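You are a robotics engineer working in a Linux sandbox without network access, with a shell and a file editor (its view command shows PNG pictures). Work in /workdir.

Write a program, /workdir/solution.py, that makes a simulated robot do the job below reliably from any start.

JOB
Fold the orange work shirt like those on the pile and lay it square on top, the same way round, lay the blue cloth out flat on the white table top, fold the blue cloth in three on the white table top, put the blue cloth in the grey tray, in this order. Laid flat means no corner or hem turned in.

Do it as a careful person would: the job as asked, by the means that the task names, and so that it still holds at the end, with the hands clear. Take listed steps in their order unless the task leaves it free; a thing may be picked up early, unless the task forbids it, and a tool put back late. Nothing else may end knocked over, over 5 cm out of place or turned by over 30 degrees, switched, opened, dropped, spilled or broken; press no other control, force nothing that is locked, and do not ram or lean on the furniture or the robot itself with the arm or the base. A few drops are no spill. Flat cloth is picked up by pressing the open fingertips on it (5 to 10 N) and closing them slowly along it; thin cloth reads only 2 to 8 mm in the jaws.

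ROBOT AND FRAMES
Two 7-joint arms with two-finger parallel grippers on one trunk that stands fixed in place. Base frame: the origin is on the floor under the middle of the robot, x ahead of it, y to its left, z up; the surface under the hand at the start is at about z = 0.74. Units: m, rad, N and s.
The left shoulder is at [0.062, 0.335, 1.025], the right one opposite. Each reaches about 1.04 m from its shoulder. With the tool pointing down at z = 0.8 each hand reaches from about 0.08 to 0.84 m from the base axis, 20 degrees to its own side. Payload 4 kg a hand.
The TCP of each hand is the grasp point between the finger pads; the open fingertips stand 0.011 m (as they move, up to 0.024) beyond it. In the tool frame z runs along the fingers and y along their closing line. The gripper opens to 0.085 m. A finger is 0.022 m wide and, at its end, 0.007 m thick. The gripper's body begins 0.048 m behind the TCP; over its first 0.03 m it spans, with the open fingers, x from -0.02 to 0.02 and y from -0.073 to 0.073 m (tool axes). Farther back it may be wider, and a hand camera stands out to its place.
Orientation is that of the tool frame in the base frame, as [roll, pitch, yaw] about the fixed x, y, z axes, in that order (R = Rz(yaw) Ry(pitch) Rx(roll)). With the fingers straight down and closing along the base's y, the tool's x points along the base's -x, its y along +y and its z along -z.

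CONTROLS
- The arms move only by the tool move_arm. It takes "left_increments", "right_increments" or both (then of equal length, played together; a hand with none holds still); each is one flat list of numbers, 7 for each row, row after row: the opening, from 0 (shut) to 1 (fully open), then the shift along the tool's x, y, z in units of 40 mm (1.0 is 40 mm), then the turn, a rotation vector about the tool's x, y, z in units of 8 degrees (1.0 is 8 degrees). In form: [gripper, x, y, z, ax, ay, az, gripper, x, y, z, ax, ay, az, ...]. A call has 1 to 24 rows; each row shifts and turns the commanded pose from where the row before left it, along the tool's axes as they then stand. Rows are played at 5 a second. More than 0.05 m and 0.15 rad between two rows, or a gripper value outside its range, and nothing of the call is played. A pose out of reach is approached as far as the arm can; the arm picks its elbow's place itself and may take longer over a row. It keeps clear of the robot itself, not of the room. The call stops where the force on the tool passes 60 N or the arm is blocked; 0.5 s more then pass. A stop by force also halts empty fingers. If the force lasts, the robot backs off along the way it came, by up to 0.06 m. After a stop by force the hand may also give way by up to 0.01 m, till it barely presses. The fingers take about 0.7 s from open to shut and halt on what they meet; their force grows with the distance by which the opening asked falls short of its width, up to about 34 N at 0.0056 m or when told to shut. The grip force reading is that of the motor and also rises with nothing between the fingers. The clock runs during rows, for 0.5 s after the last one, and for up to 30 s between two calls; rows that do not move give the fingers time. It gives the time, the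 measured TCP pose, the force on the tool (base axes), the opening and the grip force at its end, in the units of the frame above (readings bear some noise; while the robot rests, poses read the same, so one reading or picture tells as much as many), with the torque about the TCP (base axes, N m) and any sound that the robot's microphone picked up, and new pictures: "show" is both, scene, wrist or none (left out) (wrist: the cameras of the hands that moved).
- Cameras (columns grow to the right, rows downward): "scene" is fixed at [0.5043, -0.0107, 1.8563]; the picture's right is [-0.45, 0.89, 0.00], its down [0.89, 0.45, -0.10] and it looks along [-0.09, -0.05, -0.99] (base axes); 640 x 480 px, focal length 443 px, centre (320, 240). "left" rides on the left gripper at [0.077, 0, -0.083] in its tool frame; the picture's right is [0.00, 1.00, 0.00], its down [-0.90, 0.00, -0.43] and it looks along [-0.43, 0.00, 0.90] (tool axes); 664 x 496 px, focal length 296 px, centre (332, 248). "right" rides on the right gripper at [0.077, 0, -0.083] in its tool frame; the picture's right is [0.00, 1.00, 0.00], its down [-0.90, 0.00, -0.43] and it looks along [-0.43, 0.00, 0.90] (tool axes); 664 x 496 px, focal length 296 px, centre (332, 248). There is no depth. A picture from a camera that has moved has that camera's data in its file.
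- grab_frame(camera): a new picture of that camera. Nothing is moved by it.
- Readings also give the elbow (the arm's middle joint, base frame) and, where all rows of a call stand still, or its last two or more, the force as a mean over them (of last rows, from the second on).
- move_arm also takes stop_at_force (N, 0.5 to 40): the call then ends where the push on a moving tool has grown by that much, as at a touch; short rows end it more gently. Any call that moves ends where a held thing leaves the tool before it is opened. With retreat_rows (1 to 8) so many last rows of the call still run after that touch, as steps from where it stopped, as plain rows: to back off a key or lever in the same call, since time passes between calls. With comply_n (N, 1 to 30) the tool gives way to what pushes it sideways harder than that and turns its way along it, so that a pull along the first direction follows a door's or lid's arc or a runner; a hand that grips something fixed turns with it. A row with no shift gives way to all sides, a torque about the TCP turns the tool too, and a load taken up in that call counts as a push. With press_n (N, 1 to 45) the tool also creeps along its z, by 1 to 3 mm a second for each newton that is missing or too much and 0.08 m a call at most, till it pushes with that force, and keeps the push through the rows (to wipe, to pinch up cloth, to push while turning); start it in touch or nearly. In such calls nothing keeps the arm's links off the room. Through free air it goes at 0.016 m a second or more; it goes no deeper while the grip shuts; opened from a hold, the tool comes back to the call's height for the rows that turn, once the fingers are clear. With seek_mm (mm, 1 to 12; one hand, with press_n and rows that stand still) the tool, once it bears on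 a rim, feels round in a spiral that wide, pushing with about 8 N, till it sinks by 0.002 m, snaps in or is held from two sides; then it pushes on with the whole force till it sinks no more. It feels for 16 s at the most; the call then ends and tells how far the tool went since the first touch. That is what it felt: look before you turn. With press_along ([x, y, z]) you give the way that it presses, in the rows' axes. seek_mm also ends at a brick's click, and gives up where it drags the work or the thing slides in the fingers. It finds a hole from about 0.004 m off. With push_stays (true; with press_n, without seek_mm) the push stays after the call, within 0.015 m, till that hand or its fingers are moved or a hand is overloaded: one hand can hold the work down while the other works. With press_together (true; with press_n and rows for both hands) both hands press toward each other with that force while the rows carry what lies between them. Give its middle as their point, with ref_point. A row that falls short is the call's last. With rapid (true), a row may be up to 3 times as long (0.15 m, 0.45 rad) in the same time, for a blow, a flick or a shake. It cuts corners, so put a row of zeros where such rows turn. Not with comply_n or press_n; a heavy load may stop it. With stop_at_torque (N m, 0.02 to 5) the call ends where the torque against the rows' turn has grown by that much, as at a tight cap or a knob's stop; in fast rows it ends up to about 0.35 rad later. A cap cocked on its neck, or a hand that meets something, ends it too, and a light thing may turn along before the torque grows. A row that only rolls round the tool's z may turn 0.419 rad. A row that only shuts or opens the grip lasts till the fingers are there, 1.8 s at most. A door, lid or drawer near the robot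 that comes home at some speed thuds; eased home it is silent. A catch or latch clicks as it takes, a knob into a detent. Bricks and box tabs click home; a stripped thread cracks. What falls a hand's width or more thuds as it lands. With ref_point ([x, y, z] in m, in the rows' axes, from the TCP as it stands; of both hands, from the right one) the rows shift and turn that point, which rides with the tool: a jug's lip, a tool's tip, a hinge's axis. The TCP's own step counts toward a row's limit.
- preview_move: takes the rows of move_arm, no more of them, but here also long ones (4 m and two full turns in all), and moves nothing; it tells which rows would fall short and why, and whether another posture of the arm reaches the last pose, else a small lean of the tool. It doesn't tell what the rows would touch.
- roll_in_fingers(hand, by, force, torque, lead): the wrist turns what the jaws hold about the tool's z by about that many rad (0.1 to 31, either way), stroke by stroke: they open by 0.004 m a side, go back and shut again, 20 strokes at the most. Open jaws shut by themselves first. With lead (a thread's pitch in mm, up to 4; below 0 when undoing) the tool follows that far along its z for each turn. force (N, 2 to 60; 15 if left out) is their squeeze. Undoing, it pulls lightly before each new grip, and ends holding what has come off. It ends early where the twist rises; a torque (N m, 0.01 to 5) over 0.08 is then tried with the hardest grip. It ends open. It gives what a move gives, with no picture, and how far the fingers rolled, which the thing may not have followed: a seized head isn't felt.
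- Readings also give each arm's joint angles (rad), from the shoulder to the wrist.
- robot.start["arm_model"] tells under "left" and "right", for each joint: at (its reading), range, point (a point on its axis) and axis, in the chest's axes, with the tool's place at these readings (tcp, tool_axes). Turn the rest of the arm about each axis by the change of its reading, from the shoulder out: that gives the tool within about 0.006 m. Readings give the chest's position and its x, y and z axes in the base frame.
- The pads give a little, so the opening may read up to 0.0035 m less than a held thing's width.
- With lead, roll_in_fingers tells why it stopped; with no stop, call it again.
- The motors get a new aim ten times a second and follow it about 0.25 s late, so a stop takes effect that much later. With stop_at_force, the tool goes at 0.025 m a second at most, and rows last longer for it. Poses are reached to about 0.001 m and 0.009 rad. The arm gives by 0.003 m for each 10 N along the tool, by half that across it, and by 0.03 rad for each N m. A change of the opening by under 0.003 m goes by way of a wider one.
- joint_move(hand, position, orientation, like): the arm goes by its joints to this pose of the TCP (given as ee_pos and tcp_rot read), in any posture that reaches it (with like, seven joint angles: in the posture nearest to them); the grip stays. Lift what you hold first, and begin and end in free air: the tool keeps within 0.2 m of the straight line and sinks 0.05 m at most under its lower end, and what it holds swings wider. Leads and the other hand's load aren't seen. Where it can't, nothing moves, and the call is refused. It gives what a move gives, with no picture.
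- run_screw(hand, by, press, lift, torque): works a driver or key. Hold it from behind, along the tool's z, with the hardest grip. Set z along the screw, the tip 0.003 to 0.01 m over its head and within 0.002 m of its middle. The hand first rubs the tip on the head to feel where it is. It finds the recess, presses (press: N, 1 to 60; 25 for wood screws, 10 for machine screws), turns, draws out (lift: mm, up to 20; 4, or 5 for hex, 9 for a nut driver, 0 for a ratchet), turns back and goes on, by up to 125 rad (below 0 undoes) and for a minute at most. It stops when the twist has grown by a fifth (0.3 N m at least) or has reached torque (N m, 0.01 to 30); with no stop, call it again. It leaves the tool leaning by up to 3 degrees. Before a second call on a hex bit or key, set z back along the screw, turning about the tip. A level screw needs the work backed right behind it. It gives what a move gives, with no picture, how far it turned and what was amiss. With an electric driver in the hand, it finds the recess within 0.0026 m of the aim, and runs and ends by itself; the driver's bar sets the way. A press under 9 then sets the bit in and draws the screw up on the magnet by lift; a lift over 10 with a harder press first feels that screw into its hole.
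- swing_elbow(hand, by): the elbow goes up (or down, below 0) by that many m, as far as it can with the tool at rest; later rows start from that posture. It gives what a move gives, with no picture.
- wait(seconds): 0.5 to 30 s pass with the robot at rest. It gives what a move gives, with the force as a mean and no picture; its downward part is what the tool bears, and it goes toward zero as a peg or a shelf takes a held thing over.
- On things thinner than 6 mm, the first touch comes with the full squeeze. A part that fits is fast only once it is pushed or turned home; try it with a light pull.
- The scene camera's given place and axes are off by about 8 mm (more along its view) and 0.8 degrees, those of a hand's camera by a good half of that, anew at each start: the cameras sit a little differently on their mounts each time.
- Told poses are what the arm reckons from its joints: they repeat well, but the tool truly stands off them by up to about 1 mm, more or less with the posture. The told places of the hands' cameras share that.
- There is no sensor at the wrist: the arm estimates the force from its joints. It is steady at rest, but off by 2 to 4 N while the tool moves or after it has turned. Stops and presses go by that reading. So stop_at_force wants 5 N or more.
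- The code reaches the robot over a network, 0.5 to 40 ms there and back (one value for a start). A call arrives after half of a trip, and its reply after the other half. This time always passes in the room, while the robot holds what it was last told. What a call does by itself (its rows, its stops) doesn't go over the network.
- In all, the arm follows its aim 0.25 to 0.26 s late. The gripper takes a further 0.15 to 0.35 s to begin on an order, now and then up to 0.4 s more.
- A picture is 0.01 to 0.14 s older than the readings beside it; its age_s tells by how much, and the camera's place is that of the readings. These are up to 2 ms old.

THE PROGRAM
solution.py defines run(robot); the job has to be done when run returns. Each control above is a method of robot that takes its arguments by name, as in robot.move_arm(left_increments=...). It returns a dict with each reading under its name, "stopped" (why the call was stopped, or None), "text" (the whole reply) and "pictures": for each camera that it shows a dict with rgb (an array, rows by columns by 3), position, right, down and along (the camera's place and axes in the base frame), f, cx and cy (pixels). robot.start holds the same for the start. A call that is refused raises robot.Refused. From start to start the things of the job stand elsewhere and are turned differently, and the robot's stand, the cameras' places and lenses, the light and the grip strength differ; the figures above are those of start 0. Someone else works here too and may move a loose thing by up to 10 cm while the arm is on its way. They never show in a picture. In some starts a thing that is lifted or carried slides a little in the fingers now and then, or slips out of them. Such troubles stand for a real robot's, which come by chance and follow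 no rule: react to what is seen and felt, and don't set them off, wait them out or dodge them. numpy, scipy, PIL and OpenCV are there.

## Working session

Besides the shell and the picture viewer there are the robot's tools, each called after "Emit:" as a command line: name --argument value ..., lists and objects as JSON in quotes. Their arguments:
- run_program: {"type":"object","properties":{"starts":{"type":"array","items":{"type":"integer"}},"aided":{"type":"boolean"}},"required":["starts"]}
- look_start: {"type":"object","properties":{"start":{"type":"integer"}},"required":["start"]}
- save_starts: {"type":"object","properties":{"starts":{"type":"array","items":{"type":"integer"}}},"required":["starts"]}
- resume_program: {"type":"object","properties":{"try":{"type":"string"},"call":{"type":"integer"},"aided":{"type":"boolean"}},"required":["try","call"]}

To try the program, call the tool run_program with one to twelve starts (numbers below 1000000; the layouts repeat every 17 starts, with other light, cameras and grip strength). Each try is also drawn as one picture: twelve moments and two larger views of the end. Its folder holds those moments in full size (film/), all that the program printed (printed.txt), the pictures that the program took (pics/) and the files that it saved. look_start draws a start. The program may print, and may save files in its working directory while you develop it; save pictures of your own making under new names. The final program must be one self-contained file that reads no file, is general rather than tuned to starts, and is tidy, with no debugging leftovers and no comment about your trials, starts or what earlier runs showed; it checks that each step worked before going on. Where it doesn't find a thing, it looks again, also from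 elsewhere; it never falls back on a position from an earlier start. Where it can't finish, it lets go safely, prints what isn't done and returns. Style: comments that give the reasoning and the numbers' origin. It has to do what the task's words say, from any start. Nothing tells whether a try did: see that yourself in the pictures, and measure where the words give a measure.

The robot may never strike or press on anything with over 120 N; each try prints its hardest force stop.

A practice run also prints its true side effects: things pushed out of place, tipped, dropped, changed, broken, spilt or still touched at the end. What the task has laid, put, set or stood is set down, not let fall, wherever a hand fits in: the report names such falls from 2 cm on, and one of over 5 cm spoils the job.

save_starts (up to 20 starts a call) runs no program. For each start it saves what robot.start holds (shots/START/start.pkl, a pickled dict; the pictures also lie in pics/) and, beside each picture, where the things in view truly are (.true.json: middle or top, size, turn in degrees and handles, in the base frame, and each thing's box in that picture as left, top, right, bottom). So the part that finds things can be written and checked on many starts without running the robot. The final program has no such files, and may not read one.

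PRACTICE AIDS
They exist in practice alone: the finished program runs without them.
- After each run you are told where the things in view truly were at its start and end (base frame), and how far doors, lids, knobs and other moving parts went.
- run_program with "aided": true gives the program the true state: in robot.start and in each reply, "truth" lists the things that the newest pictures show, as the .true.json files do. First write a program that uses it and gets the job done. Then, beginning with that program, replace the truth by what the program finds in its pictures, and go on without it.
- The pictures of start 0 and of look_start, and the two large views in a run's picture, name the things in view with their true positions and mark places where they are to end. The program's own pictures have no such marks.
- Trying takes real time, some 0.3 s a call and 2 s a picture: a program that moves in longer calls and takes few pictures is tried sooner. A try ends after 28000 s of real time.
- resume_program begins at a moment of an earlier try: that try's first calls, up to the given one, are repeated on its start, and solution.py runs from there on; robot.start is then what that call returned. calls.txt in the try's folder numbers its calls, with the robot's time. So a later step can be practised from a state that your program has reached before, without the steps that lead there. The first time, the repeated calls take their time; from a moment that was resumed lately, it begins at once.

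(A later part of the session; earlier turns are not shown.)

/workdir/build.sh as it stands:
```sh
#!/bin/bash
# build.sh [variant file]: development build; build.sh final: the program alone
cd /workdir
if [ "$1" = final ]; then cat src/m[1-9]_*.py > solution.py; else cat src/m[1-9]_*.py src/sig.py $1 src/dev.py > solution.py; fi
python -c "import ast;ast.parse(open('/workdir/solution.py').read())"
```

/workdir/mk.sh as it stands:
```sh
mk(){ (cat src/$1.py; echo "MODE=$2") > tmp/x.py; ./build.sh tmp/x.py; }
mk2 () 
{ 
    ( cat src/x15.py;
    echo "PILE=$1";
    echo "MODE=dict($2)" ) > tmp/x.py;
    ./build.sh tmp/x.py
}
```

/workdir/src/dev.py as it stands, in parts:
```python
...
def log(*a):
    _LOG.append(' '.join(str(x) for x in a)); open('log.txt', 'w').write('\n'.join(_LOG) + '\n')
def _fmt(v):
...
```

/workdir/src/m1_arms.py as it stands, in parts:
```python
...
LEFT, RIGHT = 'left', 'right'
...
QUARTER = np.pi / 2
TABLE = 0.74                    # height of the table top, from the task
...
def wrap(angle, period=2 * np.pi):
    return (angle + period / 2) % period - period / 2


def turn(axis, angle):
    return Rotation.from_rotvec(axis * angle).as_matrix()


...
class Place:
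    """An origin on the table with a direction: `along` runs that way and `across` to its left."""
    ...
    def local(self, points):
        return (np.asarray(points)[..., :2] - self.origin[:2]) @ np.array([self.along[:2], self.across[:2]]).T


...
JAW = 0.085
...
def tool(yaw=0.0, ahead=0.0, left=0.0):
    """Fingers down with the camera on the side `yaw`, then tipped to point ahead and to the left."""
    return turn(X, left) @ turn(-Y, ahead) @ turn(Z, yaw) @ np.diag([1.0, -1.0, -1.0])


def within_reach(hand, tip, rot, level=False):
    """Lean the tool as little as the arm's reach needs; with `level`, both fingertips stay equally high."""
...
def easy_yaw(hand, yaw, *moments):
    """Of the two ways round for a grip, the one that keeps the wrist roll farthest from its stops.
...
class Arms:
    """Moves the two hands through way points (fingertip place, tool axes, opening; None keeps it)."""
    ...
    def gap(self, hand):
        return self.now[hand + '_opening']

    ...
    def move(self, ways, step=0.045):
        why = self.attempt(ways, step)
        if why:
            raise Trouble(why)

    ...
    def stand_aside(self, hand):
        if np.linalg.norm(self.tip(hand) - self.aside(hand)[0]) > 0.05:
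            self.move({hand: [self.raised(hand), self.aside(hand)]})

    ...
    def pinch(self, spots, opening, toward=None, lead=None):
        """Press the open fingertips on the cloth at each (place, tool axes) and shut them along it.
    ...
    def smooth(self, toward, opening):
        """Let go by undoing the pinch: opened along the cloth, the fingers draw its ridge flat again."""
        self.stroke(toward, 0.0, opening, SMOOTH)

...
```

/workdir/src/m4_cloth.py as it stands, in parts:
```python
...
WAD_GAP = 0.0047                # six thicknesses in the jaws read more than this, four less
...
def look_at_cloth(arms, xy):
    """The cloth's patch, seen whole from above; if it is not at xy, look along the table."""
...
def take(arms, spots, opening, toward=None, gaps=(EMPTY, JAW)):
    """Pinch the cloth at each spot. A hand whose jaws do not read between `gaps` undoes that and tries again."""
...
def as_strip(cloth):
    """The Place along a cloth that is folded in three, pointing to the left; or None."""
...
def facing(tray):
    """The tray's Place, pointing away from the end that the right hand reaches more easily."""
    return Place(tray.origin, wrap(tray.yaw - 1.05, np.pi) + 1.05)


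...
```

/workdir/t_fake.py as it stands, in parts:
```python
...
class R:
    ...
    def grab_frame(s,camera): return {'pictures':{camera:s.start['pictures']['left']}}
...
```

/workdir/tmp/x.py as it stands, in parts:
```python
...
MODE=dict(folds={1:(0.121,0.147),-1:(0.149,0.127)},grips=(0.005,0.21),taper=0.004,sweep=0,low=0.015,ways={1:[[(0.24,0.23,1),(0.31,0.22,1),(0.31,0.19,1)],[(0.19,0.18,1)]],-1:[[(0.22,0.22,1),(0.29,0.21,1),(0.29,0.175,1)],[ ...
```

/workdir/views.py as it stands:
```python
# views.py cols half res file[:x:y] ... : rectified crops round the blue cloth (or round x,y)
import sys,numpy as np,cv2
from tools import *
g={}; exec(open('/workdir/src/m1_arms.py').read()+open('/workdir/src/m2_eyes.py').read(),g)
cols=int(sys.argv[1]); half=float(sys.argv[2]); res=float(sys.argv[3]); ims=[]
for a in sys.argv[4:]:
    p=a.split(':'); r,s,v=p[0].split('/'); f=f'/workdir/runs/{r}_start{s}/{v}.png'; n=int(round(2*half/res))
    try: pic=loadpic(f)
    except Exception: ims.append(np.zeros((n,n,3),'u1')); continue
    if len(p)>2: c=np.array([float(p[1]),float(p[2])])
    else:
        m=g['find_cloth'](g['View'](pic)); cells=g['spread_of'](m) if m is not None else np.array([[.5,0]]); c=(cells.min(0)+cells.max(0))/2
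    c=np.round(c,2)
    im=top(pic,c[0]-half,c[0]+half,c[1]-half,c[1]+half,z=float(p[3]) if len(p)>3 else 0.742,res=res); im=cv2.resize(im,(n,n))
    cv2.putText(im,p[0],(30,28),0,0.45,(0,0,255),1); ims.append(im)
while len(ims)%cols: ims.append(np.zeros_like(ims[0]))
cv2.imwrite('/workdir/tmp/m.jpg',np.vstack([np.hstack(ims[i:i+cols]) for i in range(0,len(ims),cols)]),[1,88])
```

View /workdir/tmp/m.jpg

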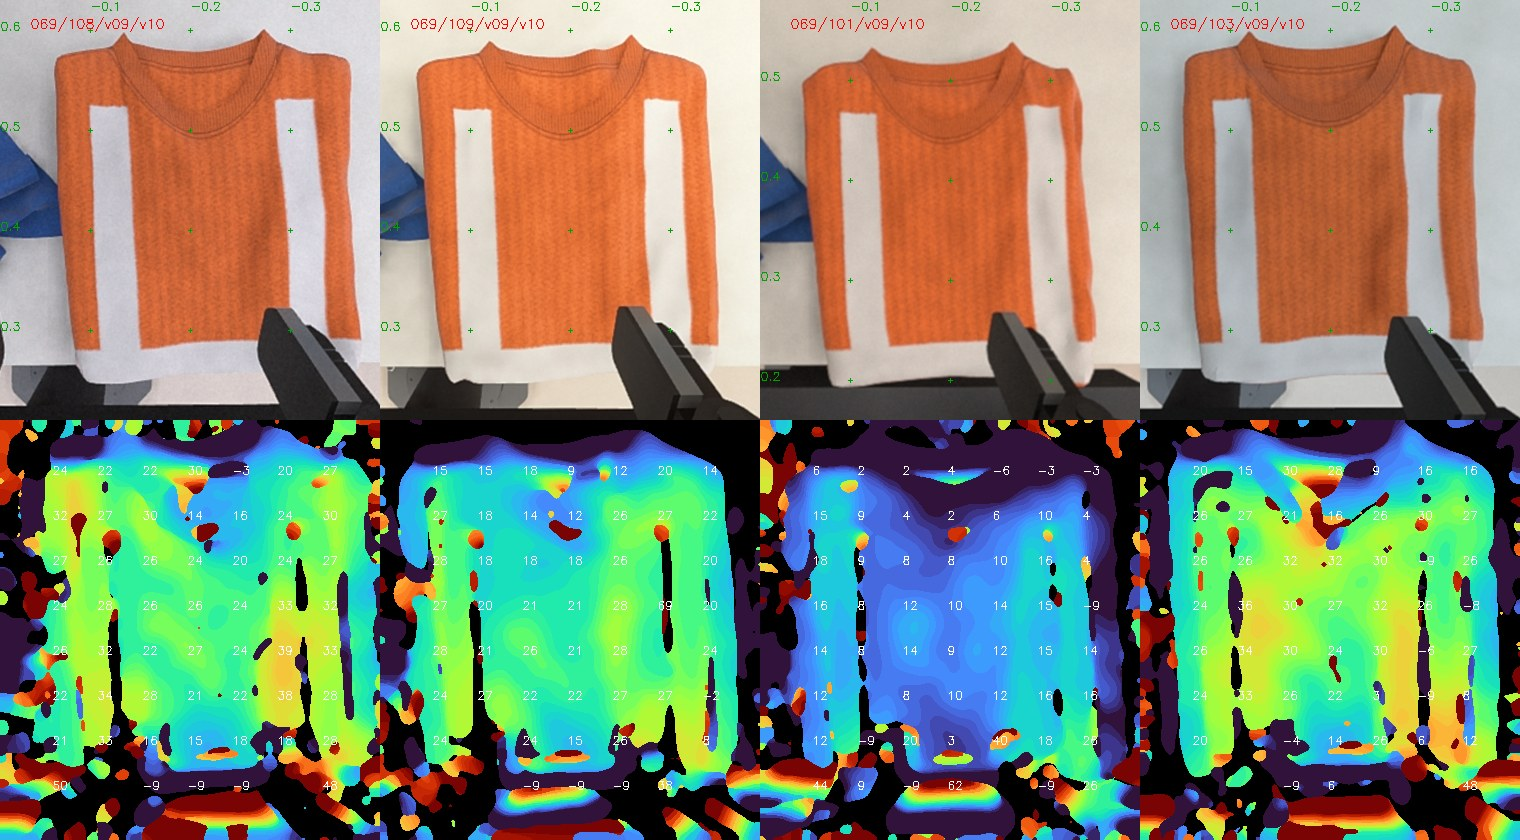

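```bash
cd /workdir; grep -n "fold_in_three\|put_in_tray" -A1 runs/065_start101/log.txt | cut -c1-160;  grep -n "fold_in_three\|put_in_tray" -A1 runs/065_start100/log.txt | cut -c1-160; python views.py 4 0.19 0.001 065/100/v18 065/101/v18 065/102/v21 065/103/v17 065/100/v21 065/101/v22 065/102/v25 065/103/v21
```

```text
57:[292s c88] fold_in_three () -> None
58-  v18 r CLOTH own[[0.26,-0.173],[0.446,-0.351],[0.501,-0.316],[0.331,-0.115]] top0.768 open0.41 
--
71:[331s c100] put_in_tray (P(0.377,-0.238,131.5),P(0.565,0.215,97.0)) -> None
72-  v22 l CLOTH own[[0.501,0.331,0.745],[0.531,0.077,0.746],[0.615,0.076,0.745],[0.603,0.337,0.745]] top0.769 open0.38 
60:[300s c89] fold_in_three () -> None
61-  v17 r CLOTH own[[0.43,-0.002],[0.479,-0.255],[0.554,-0.252,0.758],[0.504,0.006,0.758]] top0.76 open0.34 
--
75:[341s c101] put_in_tray (P(0.491,-0.123,100.0),P(0.628,0.282,90.0)) -> None
76-  v21 l CLOTH own[[0.596,0.402,0.745],[0.631,0.15,0.745],[0.664,0.142,0.751],[0.652,0.402,0.75]] top0.77 open0.33 
```

View /workdir/tmp/m.jpg

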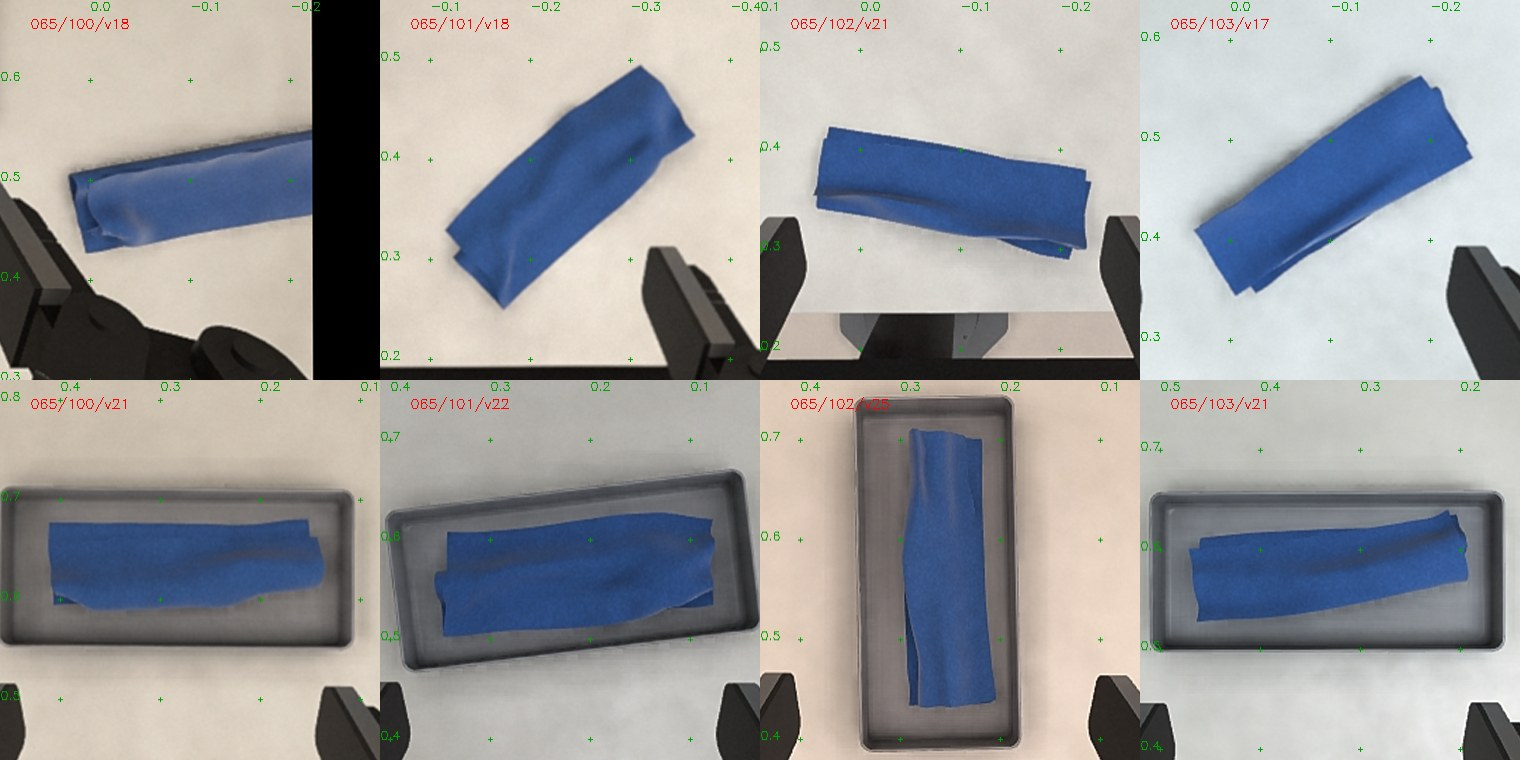

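```bash
cd /workdir; ls -lt src | head -50; grep -l "WAD\|strip" src/x*.py src/v*.py src/*.py | sort -u; ls runs | sed 's/_start/ /' | awk '{a[$1]=a[$1]" "$2} END{for(k in a) print k":"a[k]}' | sort | tr '\n' ';'
```

```text
total 232
-rw-r--r-- 1 agent agent  1250 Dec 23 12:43 x17.py
-rw-r--r-- 1 agent agent 14271 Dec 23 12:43 m3_shirt.py
-rw-r--r-- 1 agent agent  4799 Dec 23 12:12 x16.py
-rw-r--r-- 1 agent agent  2637 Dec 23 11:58 x15.py
-rw-r--r-- 1 agent agent 24944 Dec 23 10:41 m4_cloth.py
-rw-r--r-- 1 agent agent  5081 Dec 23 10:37 dev.py
-rw-r--r-- 1 agent agent 15051 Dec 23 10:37 m1_arms.py
-rw-r--r-- 1 agent agent  2469 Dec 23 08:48 x14.py
-rw-r--r-- 1 agent agent   721 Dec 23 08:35 v3.py
-rw-r--r-- 1 agent agent  2231 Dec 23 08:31 x13.py
-rw-r--r-- 1 agent agent 10568 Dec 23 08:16 m2_eyes.py
-rw-r--r-- 1 agent agent  1741 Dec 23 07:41 x10.py
-rw-r--r-- 1 agent agent  1720 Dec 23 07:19 x12.py
-rw-r--r-- 1 agent agent  1635 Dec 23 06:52 x11.py
-rw-r--r-- 1 agent agent   741 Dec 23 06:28 x9.py
-rw-r--r-- 1 agent agent    35 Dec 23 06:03 nocloth.py
-rw-r--r-- 1 agent agent  1353 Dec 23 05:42 x8.py
-rw-r--r-- 1 agent agent  1593 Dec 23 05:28 x7.py
-rw-r--r-- 1 agent agent  1864 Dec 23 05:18 x6.py
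-rw-r--r-- 1 agent agent   999 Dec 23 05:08 sig.py
-rw-r--r-- 1 agent agent   722 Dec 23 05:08 noshirt.py
-rw-r--r-- 1 agent agent  1011 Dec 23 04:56 x5.py
-rw-r--r-- 1 agent agent   810 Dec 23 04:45 v2.py
-rw-r--r-- 1 agent agent   828 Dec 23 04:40 xlib.py
-rw-r--r-- 1 agent agent  1666 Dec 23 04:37 x4.py
-rw-r--r-- 1 agent agent  1132 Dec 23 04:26 x3.py
-rw-r--r-- 1 agent agent  1287 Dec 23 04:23 x2.py
-rw-r--r-- 1 agent agent  1409 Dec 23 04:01 x1.py
-rw-r--r-- 1 agent agent   269 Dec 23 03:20 v1.py
-rw-r--r-- 1 agent agent  1362 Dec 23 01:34 e7.py
-rw-r--r-- 1 agent agent  4663 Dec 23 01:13 e6.py
-rw-r--r-- 1 agent agent  1632 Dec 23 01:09 e6p.py
-rw-r--r-- 1 agent agent  5226 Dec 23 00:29 e5.py
-rw-r--r-- 1 agent agent  4435 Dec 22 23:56 e4.py
-rw-r--r-- 1 agent agent  7176 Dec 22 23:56 base.py
-rw-r--r-- 1 agent agent  2035 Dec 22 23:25 e3.py
-rw-r--r-- 1 agent agent  3974 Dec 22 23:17 e2.py
-rw-r--r-- 1 agent agent  1242 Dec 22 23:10 e1.py
src/m4_cloth.py
src/x6.py
src/x7.py
src/x8.py
002: 1;003: 1;004: 1 14 2 5;005: 0 1;006: 0 13 16 3 4 6 7 9;007: 0 1 2 3 5;008: 13;009: 0 13 15 2;010: 15;011: 0 1 2 3;012: 1;013: 0 1 2 3;014: 3;015: 3;016: 0;017: 0;018: 0;019: 3;020: 3;021: 0 1 10 2;022: 0;023: 23 28 35 44;024: 35;025: 28;026: 23;027: 23;028: 35;029: 28;030: 35;031: 28;032: 28 36 37 44;033: 1 15 2 3;034: 1;035: 44;036: 44;037: 44;038: 37;039: 37;040: 28;041: 28;042: 28;043: 37;044: 28;045: 37;046: 44;047: 28;048: 37;049: 44;050: 28;051: 37;052: 28;053: 37;054: 19 22 27 31;055: 31;056: 31;057: 31;058: 31;059: 31;060: 31;061: 39 49 53 61;062: 39;063: 52 56 66 78;064: 18 20 21 24;065: 100 101 102 103;066: 102;067: 102;068: 105 106 108 109;069: 101 103 108 109;
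```

```bash
cd /workdir; for f in x6 x7 x8 x9 x13 x14; do echo "#### $f"; cat src/$f.py; done; for r in 039_start37 040_start28 041_start28 042_start28 043_start37 044_start28; do echo == $r; tail -25 runs/$r/log.txt | cut -c1-170; done
```

```text
#### x6
BITE, OUT, LEAD = 0.045, 0.012, 0.045
def put2(arms, cloth, strip, half_length, tray):
    tray = Place(tray.origin, wrap(tray.yaw - 1.05, np.pi) + 1.05)
    by = wrap(tray.yaw - strip.yaw)
    local = strip.local(cloth.cells)
    opening = (BITE + OUT) / JAW
    along = {LEFT: half_length - 0.04, RIGHT: 0.04 - half_length}
    across = {hand: local[np.abs(local[:, 0] - a) < 0.012, 1].min() + BITE for hand, a in along.items()}
    yaws = {LEFT: 0, RIGHT: np.pi}
    yaws = {hand: easy_yaw(hand, strip.yaw, (strip.at(a), 0), (tray.at(a), by)) - strip.yaw for hand, a in along.items()}
    log('yaws', yaws, across)
    take(arms, {hand: pose(hand, strip.at(along[hand], across[hand] - opening * JAW / 2), tool(strip.yaw + yaws[hand]))[:2] for hand in along}, opening,
         dict.fromkeys(along, strip.across))
    def carry(way, step):
        arms.move({hand: [pose(hand, place.at(along[hand], across[hand] + shift, height), tool(place.yaw + yaws[hand]))
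                          for place, shift, height in way] for hand in along}, step)
        if not arms.holds(along):
            raise Trouble('the cloth slipped from the fingers')
    between = [Place(strip.origin + s * (tray.origin - strip.origin), strip.yaw + s * by) for s in (0.25, 0.5, 0.75, 1)]
    carry([(strip, 0, 0.1)] + [(place, LEAD, 0.13) for place in between], 0.035)
    find_tray([arms.picture(hand) for hand in along])
    carry([(tray, LEAD, 0.07), (tray, 0, 0.018)], 0.02)
    arms.release(along, 0.25)
    arms.move({hand: [arms.raised(hand)] for hand in along})
def experiment(robot):
    arms = Arms(robot); _A['cloth'] = True
    k = int(round(robot.start['left_ee_pos'][1] * 1000))
    tray, _ = find_tray([arms.picture(LEFT)])
    cloth = look_at_cloth(arms, (0.43, -0.1))
    put2(arms, cloth, *as_strip(cloth), tray)
    arms.look(LEFT, tray.origin[:2] - (0.05, 0), 0.45)
#### x7
TRACED = ()
def trial(arms, opening, force, mode, off=0.0):
    global PRESS
    PRESS = force
    cloth = look_at_cloth(arms, (0.42, -0.16)); _LOG.pop()
    r = as_strip(cloth)
    if r is None: log('no strip', cloth.size); return False
    strip, half = r
    sides = {LEFT: 1, RIGHT: -1}
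    if mode == 'along':
        wide = half - 0.012 - opening * JAW / 2
        spots = {h: (strip.at(s * wide, off), tool(easy_yaw(h, strip.yaw + QUARTER, (strip.origin, 0)))) for h, s in sides.items()}
        toward = {h: -s * strip.along for h, s in sides.items()}
    else:
        spots = {h: (strip.at(s * (half - 0.04), off), tool(strip.yaw + (s < 0) * np.pi)) for h, s in sides.items()}
        toward = {h: strip.across * {'near': 1, 'far': -1, 'both': 0.01}[mode] for h in sides}
    log('TRIAL', opening, force, mode, off, np.round(cloth.size, 3))
    arms.pinch(spots, opening, toward)
    low = {h: (arms.tip(h) + 0.003 * Z, None, None) for h in sides}
    arms.move({h: [(arms.tip(h) + 0.08 * Z, None, None)] * 2 for h in sides}, 0.03); arms.holds(sides)
    t = [x for x in arms.robot.grab_frame(camera='scene').get('truth', []) + arms.robot.grab_frame(camera='left').get('truth', []) if x['name'] == 'blue cloth']
    _LOG.pop(); _LOG.pop()
    log('   corners', [np.round([*strip.local(c), c[2] - TABLE], 3).tolist() for c in t[0]['own_corners']])
    arms.move({h: [low[h]] for h in sides}, 0.02)
    arms.smooth(toward, opening); _LOG.pop()
    return True
def experiment(robot):
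    arms = Arms(robot); _A['cloth'] = True
    for t in TRIALS:
        if not trial(arms, *t): break
#### x8
WAD = 0.9
def put2(arms, strip, half, tray):
    hand = LEFT
    grip = half - 0.035
    hang = half + grip
    tray = min((Place(tray.origin, tray.yaw + t) for t in (0, np.pi)), key=lambda p: np.linalg.norm(p.at(grip) - SHOULDER[hand]))
    by = wrap(tray.yaw - strip.yaw)
    yaw = easy_yaw(hand, strip.yaw, (strip.origin, 0), (tray.origin, by))
    arms.stand_aside(RIGHT)
    take(arms, {hand: (strip.at(grip), within_reach(hand, strip.at(grip), tool(yaw), level=True))}, WAD, {hand: 0 * Z})
    arms.move({hand: [pose(hand, strip.at(grip - 0.03, 0, 0.08), tool(yaw)), pose(hand, strip.at(-0.06, 0, hang + 0.06), tool(yaw)),
                      pose(hand, (strip.at(-0.06, 0, hang + 0.06) + tray.at(-half, 0, hang + 0.06)) / 2, tool(yaw + by / 2)),
                      pose(hand, tray.at(-half, 0, hang + 0.06), tool(yaw + by))]}, 0.03)
    arms.holds([hand]); arms.picture(hand)
    arms.move({hand: [pose(hand, tray.at(a, 0, h), tool(yaw + by)) for a, h in ((-half, hang + 0.01), (-half + 0.05, hang - 0.015), (grip - 0.04, 0.07), (grip, 0.015))]}, 0.02)
    arms.smooth({hand: 0 * Z}, WAD)
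def experiment(robot):
    arms = Arms(robot); _A['cloth'] = True
    tray, _ = find_tray([arms.picture(LEFT)])
    cloth = look_at_cloth(arms, (0.39, -0.1))
    put2(arms, *as_strip(cloth), tray)
    arms.look(LEFT, tray.origin[:2] - (0.05, 0), 0.45)
#### x9
def experiment(robot):
    arms = Arms(robot)
    pile = Place((0.280, -0.207), np.radians(3.3)); shirt = Place((0.290, -0.225), np.radians(1.6))
    draw = GATHER + INSET - FLOP
    first_edge = PILE_HALF + 0.17 * draw
    first_line = first_edge - draw + GATHER - FLOP
    fold_side(arms, shirt, pile, 1, first_line, first_edge - FLOP, 0.006)
    shirt, view = locate(arms, pile, PILE_HEIGHT + 0.012, 0.14, 'the shirt')
    fold_side(arms, shirt, pile, -1, PILE_HALF + GATHER - FLOP, PILE_HALF - FLOP, 0.006)
    shirt, view = locate(arms, pile, PILE_HEIGHT + 0.016, 0.14, 'the shirt')
    # profile from the left, low
    rot = tool(-QUARTER, 0, -1.0)
    arms.move({LEFT: [(point((0.43, 0.05), 0.10), rot, 1.0)]})
    arms.picture(LEFT)
#### x13
def peek(arms, place, low, tag):
    r = arms.robot._r.grab_frame(camera='scene')
    for x in r.get('truth') or []:
        if x['name'] == 'blue cloth':
            c = np.array(x['own_corners']); l = place.local(c) - (low[0], 0)
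            o = np.lexsort((l[:, 0], l[:, 1] < 0))
            log('   ', tag, ' '.join(f"({l[i,0]*1000:.0f},{l[i,1]*1000:.0f},{(c[i,2]-TABLE)*1000:.0f})" for i in o), x['lies_open'], 'hands', [int(1000*(place.local(arms.tip(h))[0]-low[0])) for h in (LEFT, RIGHT)], [int(1000*(arms.tip(h)[2]-TABLE)) for h in (LEFT, RIGHT)])
def fold_x(arms, cloth, arc, end, rel, HEM_IN, spread, steps=False):
    place = cloth.place
    low, high = cloth.extent(place)
    third = (high[0] - low[0]) / 3
    across = {LEFT: high[1] - HEM_IN, RIGHT: low[1] + HEM_IN}
    def grip(hand, along, height):
        tip = place.at(along, across[hand], height)
        return tip, within_reach(hand, tip, tool(place.yaw + (QUARTER if hand == LEFT else -QUARTER)), level=True)
    peek(arms, place, low, 'flat')
    take(arms, {hand: grip(hand, high[0] - third, 0) for hand in across}, NIP, dict.fromkeys(across, -place.along), ONE_RIDGE)
    peek(arms, place, low, 'pinched')
    ridge = NIP * JAW / 2
    crease, radius = low[0] + third, third - ridge
    go = lambda pts, g=None, step=0.02: arms.move({hand: [(*grip(hand, *at), g) for at in pts] for hand in across}, step=step)
    pts = [(crease + s * radius, h * radius) for s, h in arc] + [(low[0] + end[0], end[1])]
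    go(pts[:1]); peek(arms, place, low, 'up')
    across[LEFT] += spread; across[RIGHT] -= spread
    go(pts[1:]); peek(arms, place, low, 'arc'); log('forces', arms.now['left_wrist_force'], arms.now['right_wrist_force'])
    if rel == 'press':
        arms.smooth(dict.fromkeys(across, place.along), 0.22)
    else:
        arms.release(across, rel)
    peek(arms, place, low, 'released')
    go([(low[0] + end[0], 0.06)]); peek(arms, place, low, 'lifted')
def experiment(robot):
    _A['cloth'] = True
    arms = Arms(robot)
    cloth = None
    for h in (LEFT, RIGHT):
        if arms.tip(h)[2] > 1.0: cloth = Cloth(find_cloth(View(arms.picture(h)))); break
    log(_fmt(cloth))
    fold_x(arms, cloth, *MODE)
    look_at_cloth(arms, cloth.middle)
#### x14
def peek(arms, tag):
    r = arms.robot._r.grab_frame(camera='scene')
    for x in r.get('truth') or []:
        if x['name'] == 'blue cloth':
            c = np.array(x['own_corners'])
            log('   ', tag, ' '.join(f"({p[0]*1000:.0f},{p[1]*1000:.0f},{(p[2]-TABLE)*1000:.0f})" for p in c), x['lies_open'], 'hands', [(1000*(arms.tip(h)-TABLE*Z)).astype(int).tolist() for h in (LEFT, RIGHT)])
def hang_x(arms, hem, bench, inset, deep, lay, taut):
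    first, second = hem
    line = Place((first.tip + second.tip) / 2, bearing(second.tip - first.tip))
    half = np.linalg.norm(second.tip - first.tip) / 2 - inset
    side = min((1, -1), key=lambda side: np.linalg.norm(line.at(side * half) - SHOULDER[LEFT])
               + np.linalg.norm(line.at(-side * half) - SHOULDER[RIGHT]))
    ends = {LEFT: side * half, RIGHT: -side * half}
    goal = Place(bench.middle + side * SIDE / 2 * X, side * QUARTER)
    by = wrap(goal.yaw - line.yaw)
    yaws = {hand: easy_yaw(hand, line.yaw + QUARTER, (line.at(along), 0), (goal.at(along), by)) - line.yaw
            for hand, along in ends.items()}
    def grip(hand, place, across, height):
        tip = place.at(ends[hand], across, height)
        return tip, within_reach(hand, tip, tool(place.yaw + yaws[hand]), level=True)
    def inward(place):
        return {hand: -np.sign(along) * place.along for hand, along in ends.items()}
    take(arms, {hand: grip(hand, line, deep, 0) for hand in ends}, NIP, inward(line), ONE_RIDGE)
    peek(arms, 'pinched')
    ends = {hand: along - np.sign(along) * (NIP * JAW / 2 - taut) for hand, along in ends.items()}
    high = SIDE + 0.04
    turning = [(Place(line.origin + s * (goal.origin - line.origin), line.yaw + s * by), 0.1 + s * (lay[0][0] - 0.1), high)
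               for s in (0, 0.33, 0.67, 1)]
    go = lambda way: arms.move({hand: [(*grip(hand, *at), None) for at in way] for hand in ends}, step=0.03)
    go(turning[:1]); peek(arms, 'up')
    go(turning[1:]); peek(arms, 'turned')
    for at in lay:
        go([(goal, *at)]); peek(arms, 'lay')
    arms.smooth(inward(goal), NIP)
    peek(arms, 'released')
def experiment(robot):
    _A['cloth'] = True
    arms = Arms(robot)
    h = max(SHOULDER, key=lambda h: arms.tip(h)[2])
    cloth = Cloth(find_cloth(View(arms.picture(h)))); log(_fmt(cloth))
    bench = Bench(Place((0.233, -0.636), 0), Place((0.64, 0.294), 0))
    hang_x(arms, cloth.hems()[MODE[0]], bench, *MODE[1:])
    look_at_cloth(arms, bench.middle)
== 039_start37
  v01 r CLOTH own[[0.582,-0.237],[0.611,0.026],[0.356,0.063],[0.319,-0.193]] top0.748 open1.0 tray[0.714,0.315]138.0
Cloth(P(0.471,-0.085,-7.9) sh 1.052 size 0.269 0.269 dent 0.004 miss 0.009 [1.2, 1.3, 1.3, 1.4] True)
  stroke 0.42>0.00 l[0.531, 0.004, 0.743] gap 4.8 r[0.498, -0.187, 0.742] gap 2.1 3.8s
  v02 r CLOTH own[[0.38,-0.206,0.748],[0.421,0.054,0.747],[0.348,0.063],[0.332,-0.2]] top0.768 open0.33 
[87s c7] look_at_cloth ([0.472, -0.085, 0.74]) -> Cloth(P(0.369,-0.067,-9.4) sh 0.340 size 0.271 0.097 dent 0.007 miss 0.008 [1.7, 1.4, 1.0, 2.5] False)
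real 38
== 040_start28
  v01 r CLOTH own[[0.639,-0.175],[0.57,0.08],[0.318,0.021],[0.378,-0.233]] top0.746 open1.0 tray[0.754,0.329]61.0
Cloth(P(0.477,-0.082,12.9) sh 1.035 size 0.267 0.267 dent 0.003 miss 0.009 [1.0, 1.0, 1.3, 1.1] True)
  stroke 0.42>0.00 l[0.499, 0.019, 0.743] gap 1.9 r[0.541, -0.165, 0.743] gap 2.4 3.3s
  v02 r CLOTH own[[0.441,-0.217,0.748],[0.375,0.036],[0.31,0.017],[0.376,-0.238]] top0.768 open0.37 
[80s c7] look_at_cloth ([0.478, -0.082, 0.74]) -> Cloth(P(0.382,-0.103,10.7) sh 0.355 size 0.097 0.268 dent 0.008 miss 0.007 [1.2, 1.4, 1.1] False)
real 39
== 041_start28
  v01 r CLOTH own[[0.639,-0.175],[0.57,0.08],[0.318,0.021],[0.378,-0.233]] top0.746 open1.0 tray[0.754,0.329]61.0
Cloth(P(0.478,-0.082,12.9) sh 1.034 size 0.267 0.267 dent 0.003 miss 0.009 [1.2, 1.0, 1.4, 1.3] True)
  stroke 0.42>0.00 l[0.5, 0.019, 0.743] gap 1.9 r[0.541, -0.164, 0.743] gap 2.4 3.4s
  stroke 0.00>0.42 l[0.325, -0.017, 0.744] gap 35.9 r[0.369, -0.207, 0.743] gap 35.9 3.3s
  v02 r CLOTH own[[0.447,-0.222,0.747],[0.384,0.034,0.745],[0.307,0.021],[0.367,-0.233]] top0.77 open0.39 
[81s c7] look_at_cloth ([0.478, -0.082, 0.74]) -> Cloth(P(0.386,-0.102,12.9) sh 0.383 size 0.100 0.271 dent 0.005 miss 0.006 [1.5, 0.7, 1.0] False)
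real 49
== 042_start28
  v01 r CLOTH own[[0.639,-0.175],[0.57,0.08],[0.318,0.021],[0.378,-0.233]] top0.746 open1.0 tray[0.754,0.329]61.0
Cloth(P(0.478,-0.082,12.9) sh 1.034 size 0.267 0.267 dent 0.003 miss 0.009 [1.2, 1.0, 1.4, 1.3] True)
  stroke 0.42>0.00 l[0.418, -0.001, 0.743] gap 2.4 r[0.462, -0.182, 0.743] gap 1.9 3.3s
  v02 r CLOTH own[[0.637,-0.19],[0.583,0.067],[0.511,0.064,0.749],[0.545,-0.179,0.757]] top0.763 open0.39 
[81s c8] look_at_cloth ([0.478, -0.082, 0.74]) -> Cloth(P(0.561,-0.073,10.7) sh 0.389 size 0.100 0.281 dent 0.003 miss 0.009 [1.0, 1.0, 2.0] False)
real 40
== 043_start37
  v01 r CLOTH own[[0.582,-0.237],[0.611,0.026],[0.356,0.063],[0.319,-0.193]] top0.748 open1.0 tray[0.714,0.315]138.0
Cloth(P(0.471,-0.085,-7.9) sh 1.052 size 0.269 0.269 dent 0.004 miss 0.009 [1.2, 1.3, 1.3, 1.4] True)
  stroke 0.42>0.00 l[0.447, 0.015, 0.743] gap 3.6 r[0.417, -0.176, 0.742] gap 2.1 3.3s
  v02 r CLOTH own[[0.588,-0.231],[0.676,0.018],[0.598,0.044,0.762],[0.516,-0.187,0.76]] top0.769 open0.34 
[91s c8] look_at_cloth ([0.472, -0.085, 0.74]) -> Cloth(P(0.600,-0.087,-19.7) sh 0.331 size 0.281 0.082 dent 0.003 miss 0.010 [1.7, 1.1, 1.0] False)
real 56
== 044_start28
  v01 r CLOTH own[[0.639,-0.175],[0.57,0.08],[0.318,0.021],[0.378,-0.233]] top0.746 open1.0 tray[0.754,0.329]61.0
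Cloth(P(0.478,-0.082,12.9) sh 1.034 size 0.267 0.267 dent 0.003 miss 0.009 [1.2, 1.0, 1.4, 1.3] True)
left [0.3 0.6]
right [0.  0.2]
  stroke 0.42>0.00 l[0.419, 0.0, 0.746] gap 2.4 3.3s
  stroke 0.42>0.00 r[0.463, -0.184, 0.743] gap 1.6 4.0s
  v02 r CLOTH own[[0.637,-0.179],[0.596,0.078],[0.561,0.085,0.747],[0.538,-0.151,0.756]] top0.773 open0.4 
[85s c9] look_at_cloth ([0.478, -0.082, 0.74]) -> Cloth(P(0.567,-0.058,7.6) sh 0.402 size 0.102 0.285 dent 0.012 miss 0.011 [2.2, 1.0, 2.2] False)
real 43
```

```bash
cd /workdir; grep -l "TRIAL" runs/*/log.txt; for f in $(grep -l "TRIAL" runs/*/log.txt); do echo == $f; cut -c1-170 $f; done; grep -v "^ *$" runs/065_start101/calls.txt | sed -n '84,104p' | cut -c1-120; cat runs/065_start101/log.txt | sed -n '44,80p' | cut -c1-170
```

```text
runs/026_start23/log.txt
runs/027_start23/log.txt
== runs/026_start23/log.txt
TRIAL 0.55 16 along 0.0 [0.102 0.27 ]
  stroke 0.55>0.00 l[0.402, -0.094, 0.744] gap 6.0 r[0.437, -0.245, 0.745] gap 8.4 3.7s
  holds [3.2, 2.9]
   corners [[0.092, -0.048, 0.071], [0.114, 0.004, 0.001], [-0.105, 0.027, 0.009], [-0.107, -0.04, 0.063]]
TRIAL 0.55 16 along 0.0 [0.101 0.272]
  stroke 0.55>0.00 l[0.406, -0.101, 0.744] gap 4.8 r[0.44, -0.245, 0.744] gap 4.0 4.3s
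  holds [4.3, 3.2]
   corners [[0.09, -0.047, 0.077], [0.096, 0.012, 0.015], [-0.109, 0.05, 0.001], [-0.105, -0.037, 0.07]]
  !c19 ['stopped in row 3 (right hand): the held thing left the tool; the commanded pose is now the measured one'] [ 0.402 -0.081  0.807] [ 0.445 -0.268  0.803]
Traceback (most recent call last):
  File "solution.py", line 1122, in run
    (globals().get('experiment') or _run)(_Spy(robot))
    ~~~~~~~~~~~~~~~~~~~~~~~~~~~~~~~~~~~~~^^^^^^^^^^^^^
  File "solution.py", line 1044, in experiment
    if not trial(arms, *t): break
           ~~~~~^^^^^^^^^^
  File "solution.py", line 1019, in trial
    cloth = look_at_cloth(arms, (0.42, -0.16)); _LOG.pop()
  File "solution.py", line 718, in look_at_cloth
    view = View(arms.look(LEFT if spot[1] > 0 else RIGHT, (spot[0] - 0.04, spot[1]), 0.42))
                ~~~~~~~~~^^^^^^^^^^^^^^^^^^^^^^^^^^^^^^^^^^^^^^^^^^^^^^^^^^^^^^^^^^^^^^^^^
  File "solution.py", line 226, in look
    self.move(ways)
    ~~~~~~~~~^^^^^^
  File "solution.py", line 187, in move
    raise Trouble(why)
<run_path>.Trouble: stopped in row 3 (right hand): the held thing left the tool; the commanded pose is now the measured one

real 104
== runs/027_start23/log.txt
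TRIAL 0.9 8 both 0.0 [0.102 0.271]
  stroke 0.90>0.00 l[0.397, -0.077, 0.744] gap 7.9 r[0.44, -0.26, 0.744] gap 7.2 14.7s
  holds [7.2, 7.2]
   corners [[0.133, -0.016, 0.066], [0.121, 0.011, 0.059], [-0.131, 0.012, 0.071], [-0.129, -0.014, 0.062]]
  !c10 ['stopped in row 3 (left hand): the held thing left the tool; the commanded pose is now the measured one'] [ 0.398 -0.08   0.795] [ 0.443 -0.259  0.79 ]
Traceback (most recent call last):
  File "solution.py", line 1122, in run
    (globals().get('experiment') or _run)(_Spy(robot))
    ~~~~~~~~~~~~~~~~~~~~~~~~~~~~~~~~~~~~~^^^^^^^^^^^^^
  File "solution.py", line 1044, in experiment
    if not trial(arms, *t): break
           ~~~~~^^^^^^^^^^
  File "solution.py", line 1019, in trial
    cloth = look_at_cloth(arms, (0.42, -0.16)); _LOG.pop()
  File "solution.py", line 718, in look_at_cloth
    view = View(arms.look(LEFT if spot[1] > 0 else RIGHT, (spot[0] - 0.04, spot[1]), 0.42))
                ~~~~~~~~~^^^^^^^^^^^^^^^^^^^^^^^^^^^^^^^^^^^^^^^^^^^^^^^^^^^^^^^^^^^^^^^^^
  File "solution.py", line 226, in look
    self.move(ways)
    ~~~~~~~~~^^^^^^
  File "solution.py", line 187, in move
    raise Trouble(why)
<run_path>.Trouble: stopped in row 3 (left hand): the held thing left the tool; the commanded pose is now the measured one

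real 152
84 281.0 s joint_move
85 282.8 s move_arm
86 286.1 s move_arm
87 289.2 s move_arm
88 291.8 s move_arm
89 295.3 s move_arm
90 298.4 s move_arm
91 298.5 s grab_frame
92 302.0 s move_arm
93 302.0 s grab_frame
94 306.1 s move_arm
95 317.5 s move_arm
96 322.7 s move_arm
97 322.7 s grab_frame
98 322.8 s grab_frame
99 325.7 s move_arm
100 331.1 s move_arm
101 336.4 s move_arm
102 336.4 s grab_frame
103 338.5 s move_arm
104 338.5 s grab_frame
  v14 r CLOTH own[[0.296,-0.098],[0.421,-0.205],[0.668,-0.146],[0.5,0.054,0.749]] top0.764 open0.89 
[238s c66] look_at_cloth ([0.486, -0.221]) -> Cloth(P(0.478,-0.117,37.5) sh 0.866 size 0.261 0.257 dent 0.006 miss 0.048 [2.2, 1.1, 1.7, 1.2] False)
[244s c69] wipe r [[0.43, -0.23], [0.4, -0.32], [0.39, -0.37]]
  v15 r CLOTH own[[0.254,-0.231],[0.378,-0.345],[0.624,-0.279],[0.461,-0.072]] top0.764 open0.9 
[247s c71] look_at_cloth ([0.439, -0.193]) -> Cloth(P(0.437,-0.250,37.0) sh 0.873 size 0.264 0.254 dent 0.010 miss 0.039 [2.2, 1.0, 1.0, 1.3] False)
[254s c74] wipe r [[0.46, -0.1], [0.45, -0.0], [0.44, 0.05]]
  v16 r CLOTH own[[0.255,-0.106],[0.439,-0.293],[0.631,-0.117],[0.449,0.076]] top0.745 open1.0 
[257s c76] look_at_cloth ([0.465, -0.133]) -> Cloth(P(0.441,-0.109,43.4) sh 0.984 size 0.260 0.261 dent 0.003 miss 0.010 [1.5, 1.2, 1.2, 0.8] True)
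[263s c79] wipe r [[0.44, -0.26], [0.44, -0.34]]
  v17 r CLOTH own[[0.252,-0.177],[0.439,-0.365],[0.628,-0.181],[0.442,0.006]] top0.746 open1.0 
[266s c81] look_at_cloth ([0.436, -0.153]) -> Cloth(P(0.437,-0.177,44.4) sh 0.983 size 0.260 0.261 dent 0.002 miss 0.008 [1.2, 1.2, 1.2, 1.3] True)
  stroke 0.42>0.00 l[0.379, -0.076, 0.743] gap 1.4 r[0.539, -0.242, 0.743] gap 2.0 3.3s
  stroke 0.00>0.22 l[0.265, -0.17, 0.746] gap 18.4 r[0.438, -0.346, 0.745] gap 19.0 2.6s
[292s c88] fold_in_three () -> None
  v18 r CLOTH own[[0.26,-0.173],[0.446,-0.351],[0.501,-0.316],[0.331,-0.115]] top0.768 open0.41 
[298s c91] look_at_cloth ([0.437, -0.177, 0.74]) -> Cloth(P(0.377,-0.238,41.5) sh 0.386 size 0.104 0.270 dent 0.006 miss 0.014 [0.7, 0.9, 1.8] False)
  v19 l CLOTH own[[0.26,-0.173],[0.446,-0.351],[0.501,-0.316],[0.331,-0.115]] top0.768 open0.41 
[302s c93] find_tray ([0.565, 0.215],0.200) -> (P(0.565,0.215,97.0),0.196)
[302s c93] loading_spot (P(0.565,0.215,97.0)) -> [0.565, 0.215, 0.74]
[302s c93] ways_round (P(0.377,-0.238,131.5),P(0.565,0.215,97.0),{le:0.095,ri:-0.095}) -> {le:3.142,ri:3.142}
  stroke 0.90>0.00 l[0.316, -0.169, 0.744] gap 7.1 r[0.441, -0.309, 0.743] gap 7.5 11.4s
  holds [6.5, 7.1]
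  v20 l CLOTH own[[0.546,0.338,0.84],[0.561,0.092,0.837],[0.587,0.078,0.86],[0.564,0.335,0.843]] top0.896 open0.13 
  v21 r CLOTH own[[0.546,0.338,0.84],[0.561,0.092,0.837],[0.587,0.079,0.86],[0.564,0.335,0.843]] top0.896 open0.13 
[323s c98] find_tray ([0.565, 0.215, 0.74],0.130) -> (P(0.579,0.215,99.0),0.113)
[323s c98] find_tray ([0.565, 0.215, 0.74],0.015) -> (P(0.579,0.215,99.0),0.113)
  stroke 0.00>0.90 l[0.553, 0.309, 0.738] gap 76.8 r[0.577, 0.12, 0.737] gap 76.8 5.4s
[331s c100] put_in_tray (P(0.377,-0.238,131.5),P(0.565,0.215,97.0)) -> None
  v22 l CLOTH own[[0.501,0.331,0.745],[0.531,0.077,0.746],[0.615,0.076,0.745],[0.603,0.337,0.745]] top0.769 open0.38 
[336s c102] look_at_cloth ([0.565, 0.215, 0.74]) -> Cloth(P(0.566,0.215,5.9) sh 0.417 size 0.110 0.283 dent 0.009 miss 0.017 [1.6, 2.3, 0.8, 1.5] False)
  v23 l CLOTH own[[0.501,0.331,0.745],[0.531,0.077,0.746],[0.615,0.076,0.745],[0.603,0.337,0.745]] top0.769 open0.38 
[338s c104] find_tray ([0.565, 0.215],0.200) -> (P(0.565,0.215,97.0),0.172)
real 1589
```

```bash
cd /workdir; for r in runs/064_* runs/063_*; do echo == $r; grep -A2 "fold_in_three" $r/log.txt | cut -c1-170; grep "loading_spot\|ways_round\|real" $r/log.txt | cut -c1-150;  grep -A1 "put_in_tray" $r/log.txt | tail -1 | cut -c1-170; done
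```

```text
== runs/064_start18
real 762
== runs/064_start20
real 1138
== runs/064_start21
real 984
== runs/064_start24
real 994
== runs/063_start52
[117s c43] fold_in_three () -> None
  v08 r CLOTH own[[0.325,-0.012],[0.454,-0.235],[0.511,-0.206,0.746],[0.381,0.021,0.747]] top0.747 open0.4 
[122s c45] look_at_cloth ([0.515, -0.07, 0.74]) -> Cloth(P(0.422,-0.108,29.7) sh 0.381 size 0.097 0.266 dent 0.001 miss 0.004 [1.1, 1.0, 1.0, 0.8] False)
[124s c47] loading_spot (P(0.579,0.336,90.0)) -> [0.578, 0.336, 0.74]
[124s c47] ways_round (P(0.422,-0.108,119.7),P(0.579,0.336,90.0),{l:0.095,r:-0.095}) -> {l:3.142,r:3.142}
real 317
  v12 l CLOTH own[[0.556,0.461,0.745],[0.537,0.22,0.745],[0.601,0.201,0.751],[0.614,0.456,0.748]] top0.775 open0.33 
== runs/063_start56
[105s c37] fold_in_three () -> None
  v08 r CLOTH own[[0.273,-0.083],[0.35,-0.131,0.753],[0.506,0.077,0.753],[0.43,0.124]] top0.769 open0.37 
[112s c40] look_at_cloth ([0.45, -0.06, 0.74]) -> Cloth(P(0.388,-0.008,-36.6) sh 0.350 size 0.273 0.091 dent 0.003 miss 0.010 [1.8, 1.7, 1.6] False)
[116s c42] loading_spot (P(0.637,0.291,0.0)) -> [0.612, 0.266, 0.74]
[130s c51] ways_round (P(0.387,-0.008,53.0),P(0.614,0.264,0.0),{l:0.095,r:-0.095}) -> {l:0,r:0}
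real 321
  v14 l CLOTH own[[0.482,0.303,0.745],[0.492,0.253,0.745],[0.75,0.223,0.751],[0.742,0.314,0.745]] top0.775 open0.32 
== runs/063_start66
[108s c39] fold_in_three () -> None
  v08 r CLOTH own[[0.381,0.112],[0.346,-0.146],[0.418,-0.161,0.746],[0.459,0.097]] top0.757 open0.38 
  v09 r CLOTH own[[0.381,0.112],[0.346,-0.146],[0.418,-0.161,0.746],[0.459,0.097]] top0.757 open0.38 
[118s c45] loading_spot (P(0.628,0.278,90.0)) -> [0.628, 0.278, 0.74]
[118s c45] ways_round (P(0.388,-0.027,82.5),P(0.628,0.278,90.0),{l:0.095,r:-0.095}) -> {l:0,r:0}
real 292
  !c54 ['stopped in row 3 (left hand): the held thing left the tool; the commanded pose is now the measured one'] [0.631 0.374 0.798] [0.622 0.173 0.778]
== runs/063_start78
[123s c45] fold_in_three () -> None
  v08 r CLOTH own[[0.313,-0.063],[0.381,-0.31],[0.476,-0.282],[0.378,-0.038,0.754]] top0.763 open0.37 
[127s c47] look_at_cloth ([0.469, -0.151, 0.74]) -> Cloth(P(0.393,-0.170,15.3) sh 0.373 size 0.100 0.272 dent 0.004 miss 0.010 [0.9, 2.7, 2.2, 1.9] False)
[130s c49] loading_spot (P(0.529,0.228,90.0)) -> [0.529, 0.228, 0.74]
[130s c49] ways_round (P(0.393,-0.170,105.3),P(0.529,0.228,90.0),{l:0.095,r:-0.095}) -> {l:3.142,r:3.142}
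real 314
  v12 l CLOTH own[[0.498,0.352,0.751],[0.477,0.099,0.745],[0.574,0.097,0.745],[0.55,0.359,0.747]] top0.777 open0.35 
```

```bash
cd /workdir; cat > src/x18.py <<'EOF'
TRACED = ()
def truth(arms, name):
    for cam in ('scene', 'left', 'right'):
        for x in arms.robot._r.grab_frame(camera=cam).get('truth') or []:
            if x['name'] == name: return x
def peek(arms, place, tag):
    x = truth(arms, 'blue cloth')
    if x is None: return log('   ', tag, 'unseen')
    c = np.array(x['own_corners']); l = place.local(c)
    log('   ', tag, ' '.join(f"({l[i,0]*1000:.0f},{l[i,1]*1000:.0f},{(c[i,2]-TABLE)*1000:.0f})" for i in range(4)), 'open', x['lies_open'], 'top', round(1000*(x['top_z']-TABLE)), [round(arms.gap(h)*1000,1) for h in (LEFT, RIGHT)])
def mid(arms, strip, tray, opening=0.9):
    tray = Place(tray.origin, strip.yaw + wrap(tray.yaw - strip.yaw, np.pi))
    by = tray.yaw - strip.yaw
    yaw = easy_yaw(LEFT, strip.yaw, (strip.origin, 0), (tray.origin, by)) - strip.yaw
    grip = lambda place, h=0.0: (place.at(0, 0, h), within_reach(LEFT, place.at(0, 0, h), tool(place.yaw + yaw), level=True))
    arms.stand_aside(RIGHT)
    take(arms, {LEFT: grip(strip)}, opening, gaps=(WAD_GAP, JAW)); peek(arms, strip, 'pinched')
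    go = lambda way, step: arms.move({LEFT: [(*grip(*at), None) for at in way]}, step)
    go([(strip, 0.16)], 0.03); peek(arms, strip, 'up')
    go([(Place(strip.origin + s * (tray.origin - strip.origin), strip.yaw + s * by), 0.18) for s in (0.25, 0.5, 0.75, 1)], 0.035); peek(arms, tray, 'over')
    go([(tray, 0.014)], 0.02); peek(arms, tray, 'down')
    arms.smooth({LEFT: 0 * Z}, opening)
    return tray
def along(arms, strip, half, tray, opening, inset, still, tilt=0.0, force=8, rel='taut'):
    global PRESS
    PRESS = force
    tray = facing(tray); by = wrap(tray.yaw - strip.yaw)
    sides = {LEFT: 1, RIGHT: -1}
    w = opening * JAW / 2
    at = {h: s * (half - inset - w) for h, s in sides.items()}
    yaws = {h: easy_yaw(h, strip.yaw + QUARTER, (strip.at(at[h]), 0), (tray.at(at[h]), by)) - strip.yaw for h in sides}
    def grip(h, place, z=0.0):
        tip = place.at(at[h], 0, z)
        return tip, within_reach(h, tip, turn(place.across, sides[h] * tilt) @ tool(place.yaw + yaws[h]), level=True)
    toward = lambda place: {h: still * s * place.along for h, s in sides.items()}
    arms.pinch({h: grip(h, strip) for h in sides}, opening, toward(strip)); peek(arms, strip, 'pinched')
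    at = {h: strip.local(arms.tip(h))[0] for h in sides}
    go = lambda way, step: arms.move({h: [(*grip(h, *a), None) for a in way] for h in sides}, step)
    go([(strip, 0.09)], 0.03); peek(arms, strip, 'up')
    go([(Place(strip.origin + s * (tray.origin - strip.origin), strip.yaw + s * by), 0.12) for s in (0.25, 0.5, 0.75, 1)], 0.035); peek(arms, tray, 'over')
    go([(tray, 0.014)], 0.02); peek(arms, tray, 'down')
    arms.smooth({h: -s * tray.along for h, s in sides.items()} if rel == 'taut' else toward(tray), opening)
    return tray
def experiment(robot):
    _A['cloth'] = True
    arms = Arms(robot)
    t = truth(arms, 'grey tray'); tray = Place(t['centre'], np.radians(t['yaw']))
    c = np.array(truth(arms, 'blue cloth')['corners']).mean(0)
    cloth = look_at_cloth(arms, c[:2]); strip = as_strip(cloth); log(_fmt(cloth), _fmt(tray))
    peek(arms, strip, 'before')
    if MODE[0] == 'mid': tray = mid(arms, strip, tray, *MODE[1:])
    else: tray = along(arms, strip, max(cloth.size) / 2 - 0.002, tray, *MODE[1:])
    cloth = look_at_cloth(arms, tray.origin); peek(arms, tray, 'END'); log(_fmt(cloth))
EOF
. ./mk.sh; mk x18 "('mid',)"
```

```text
(no output)
```

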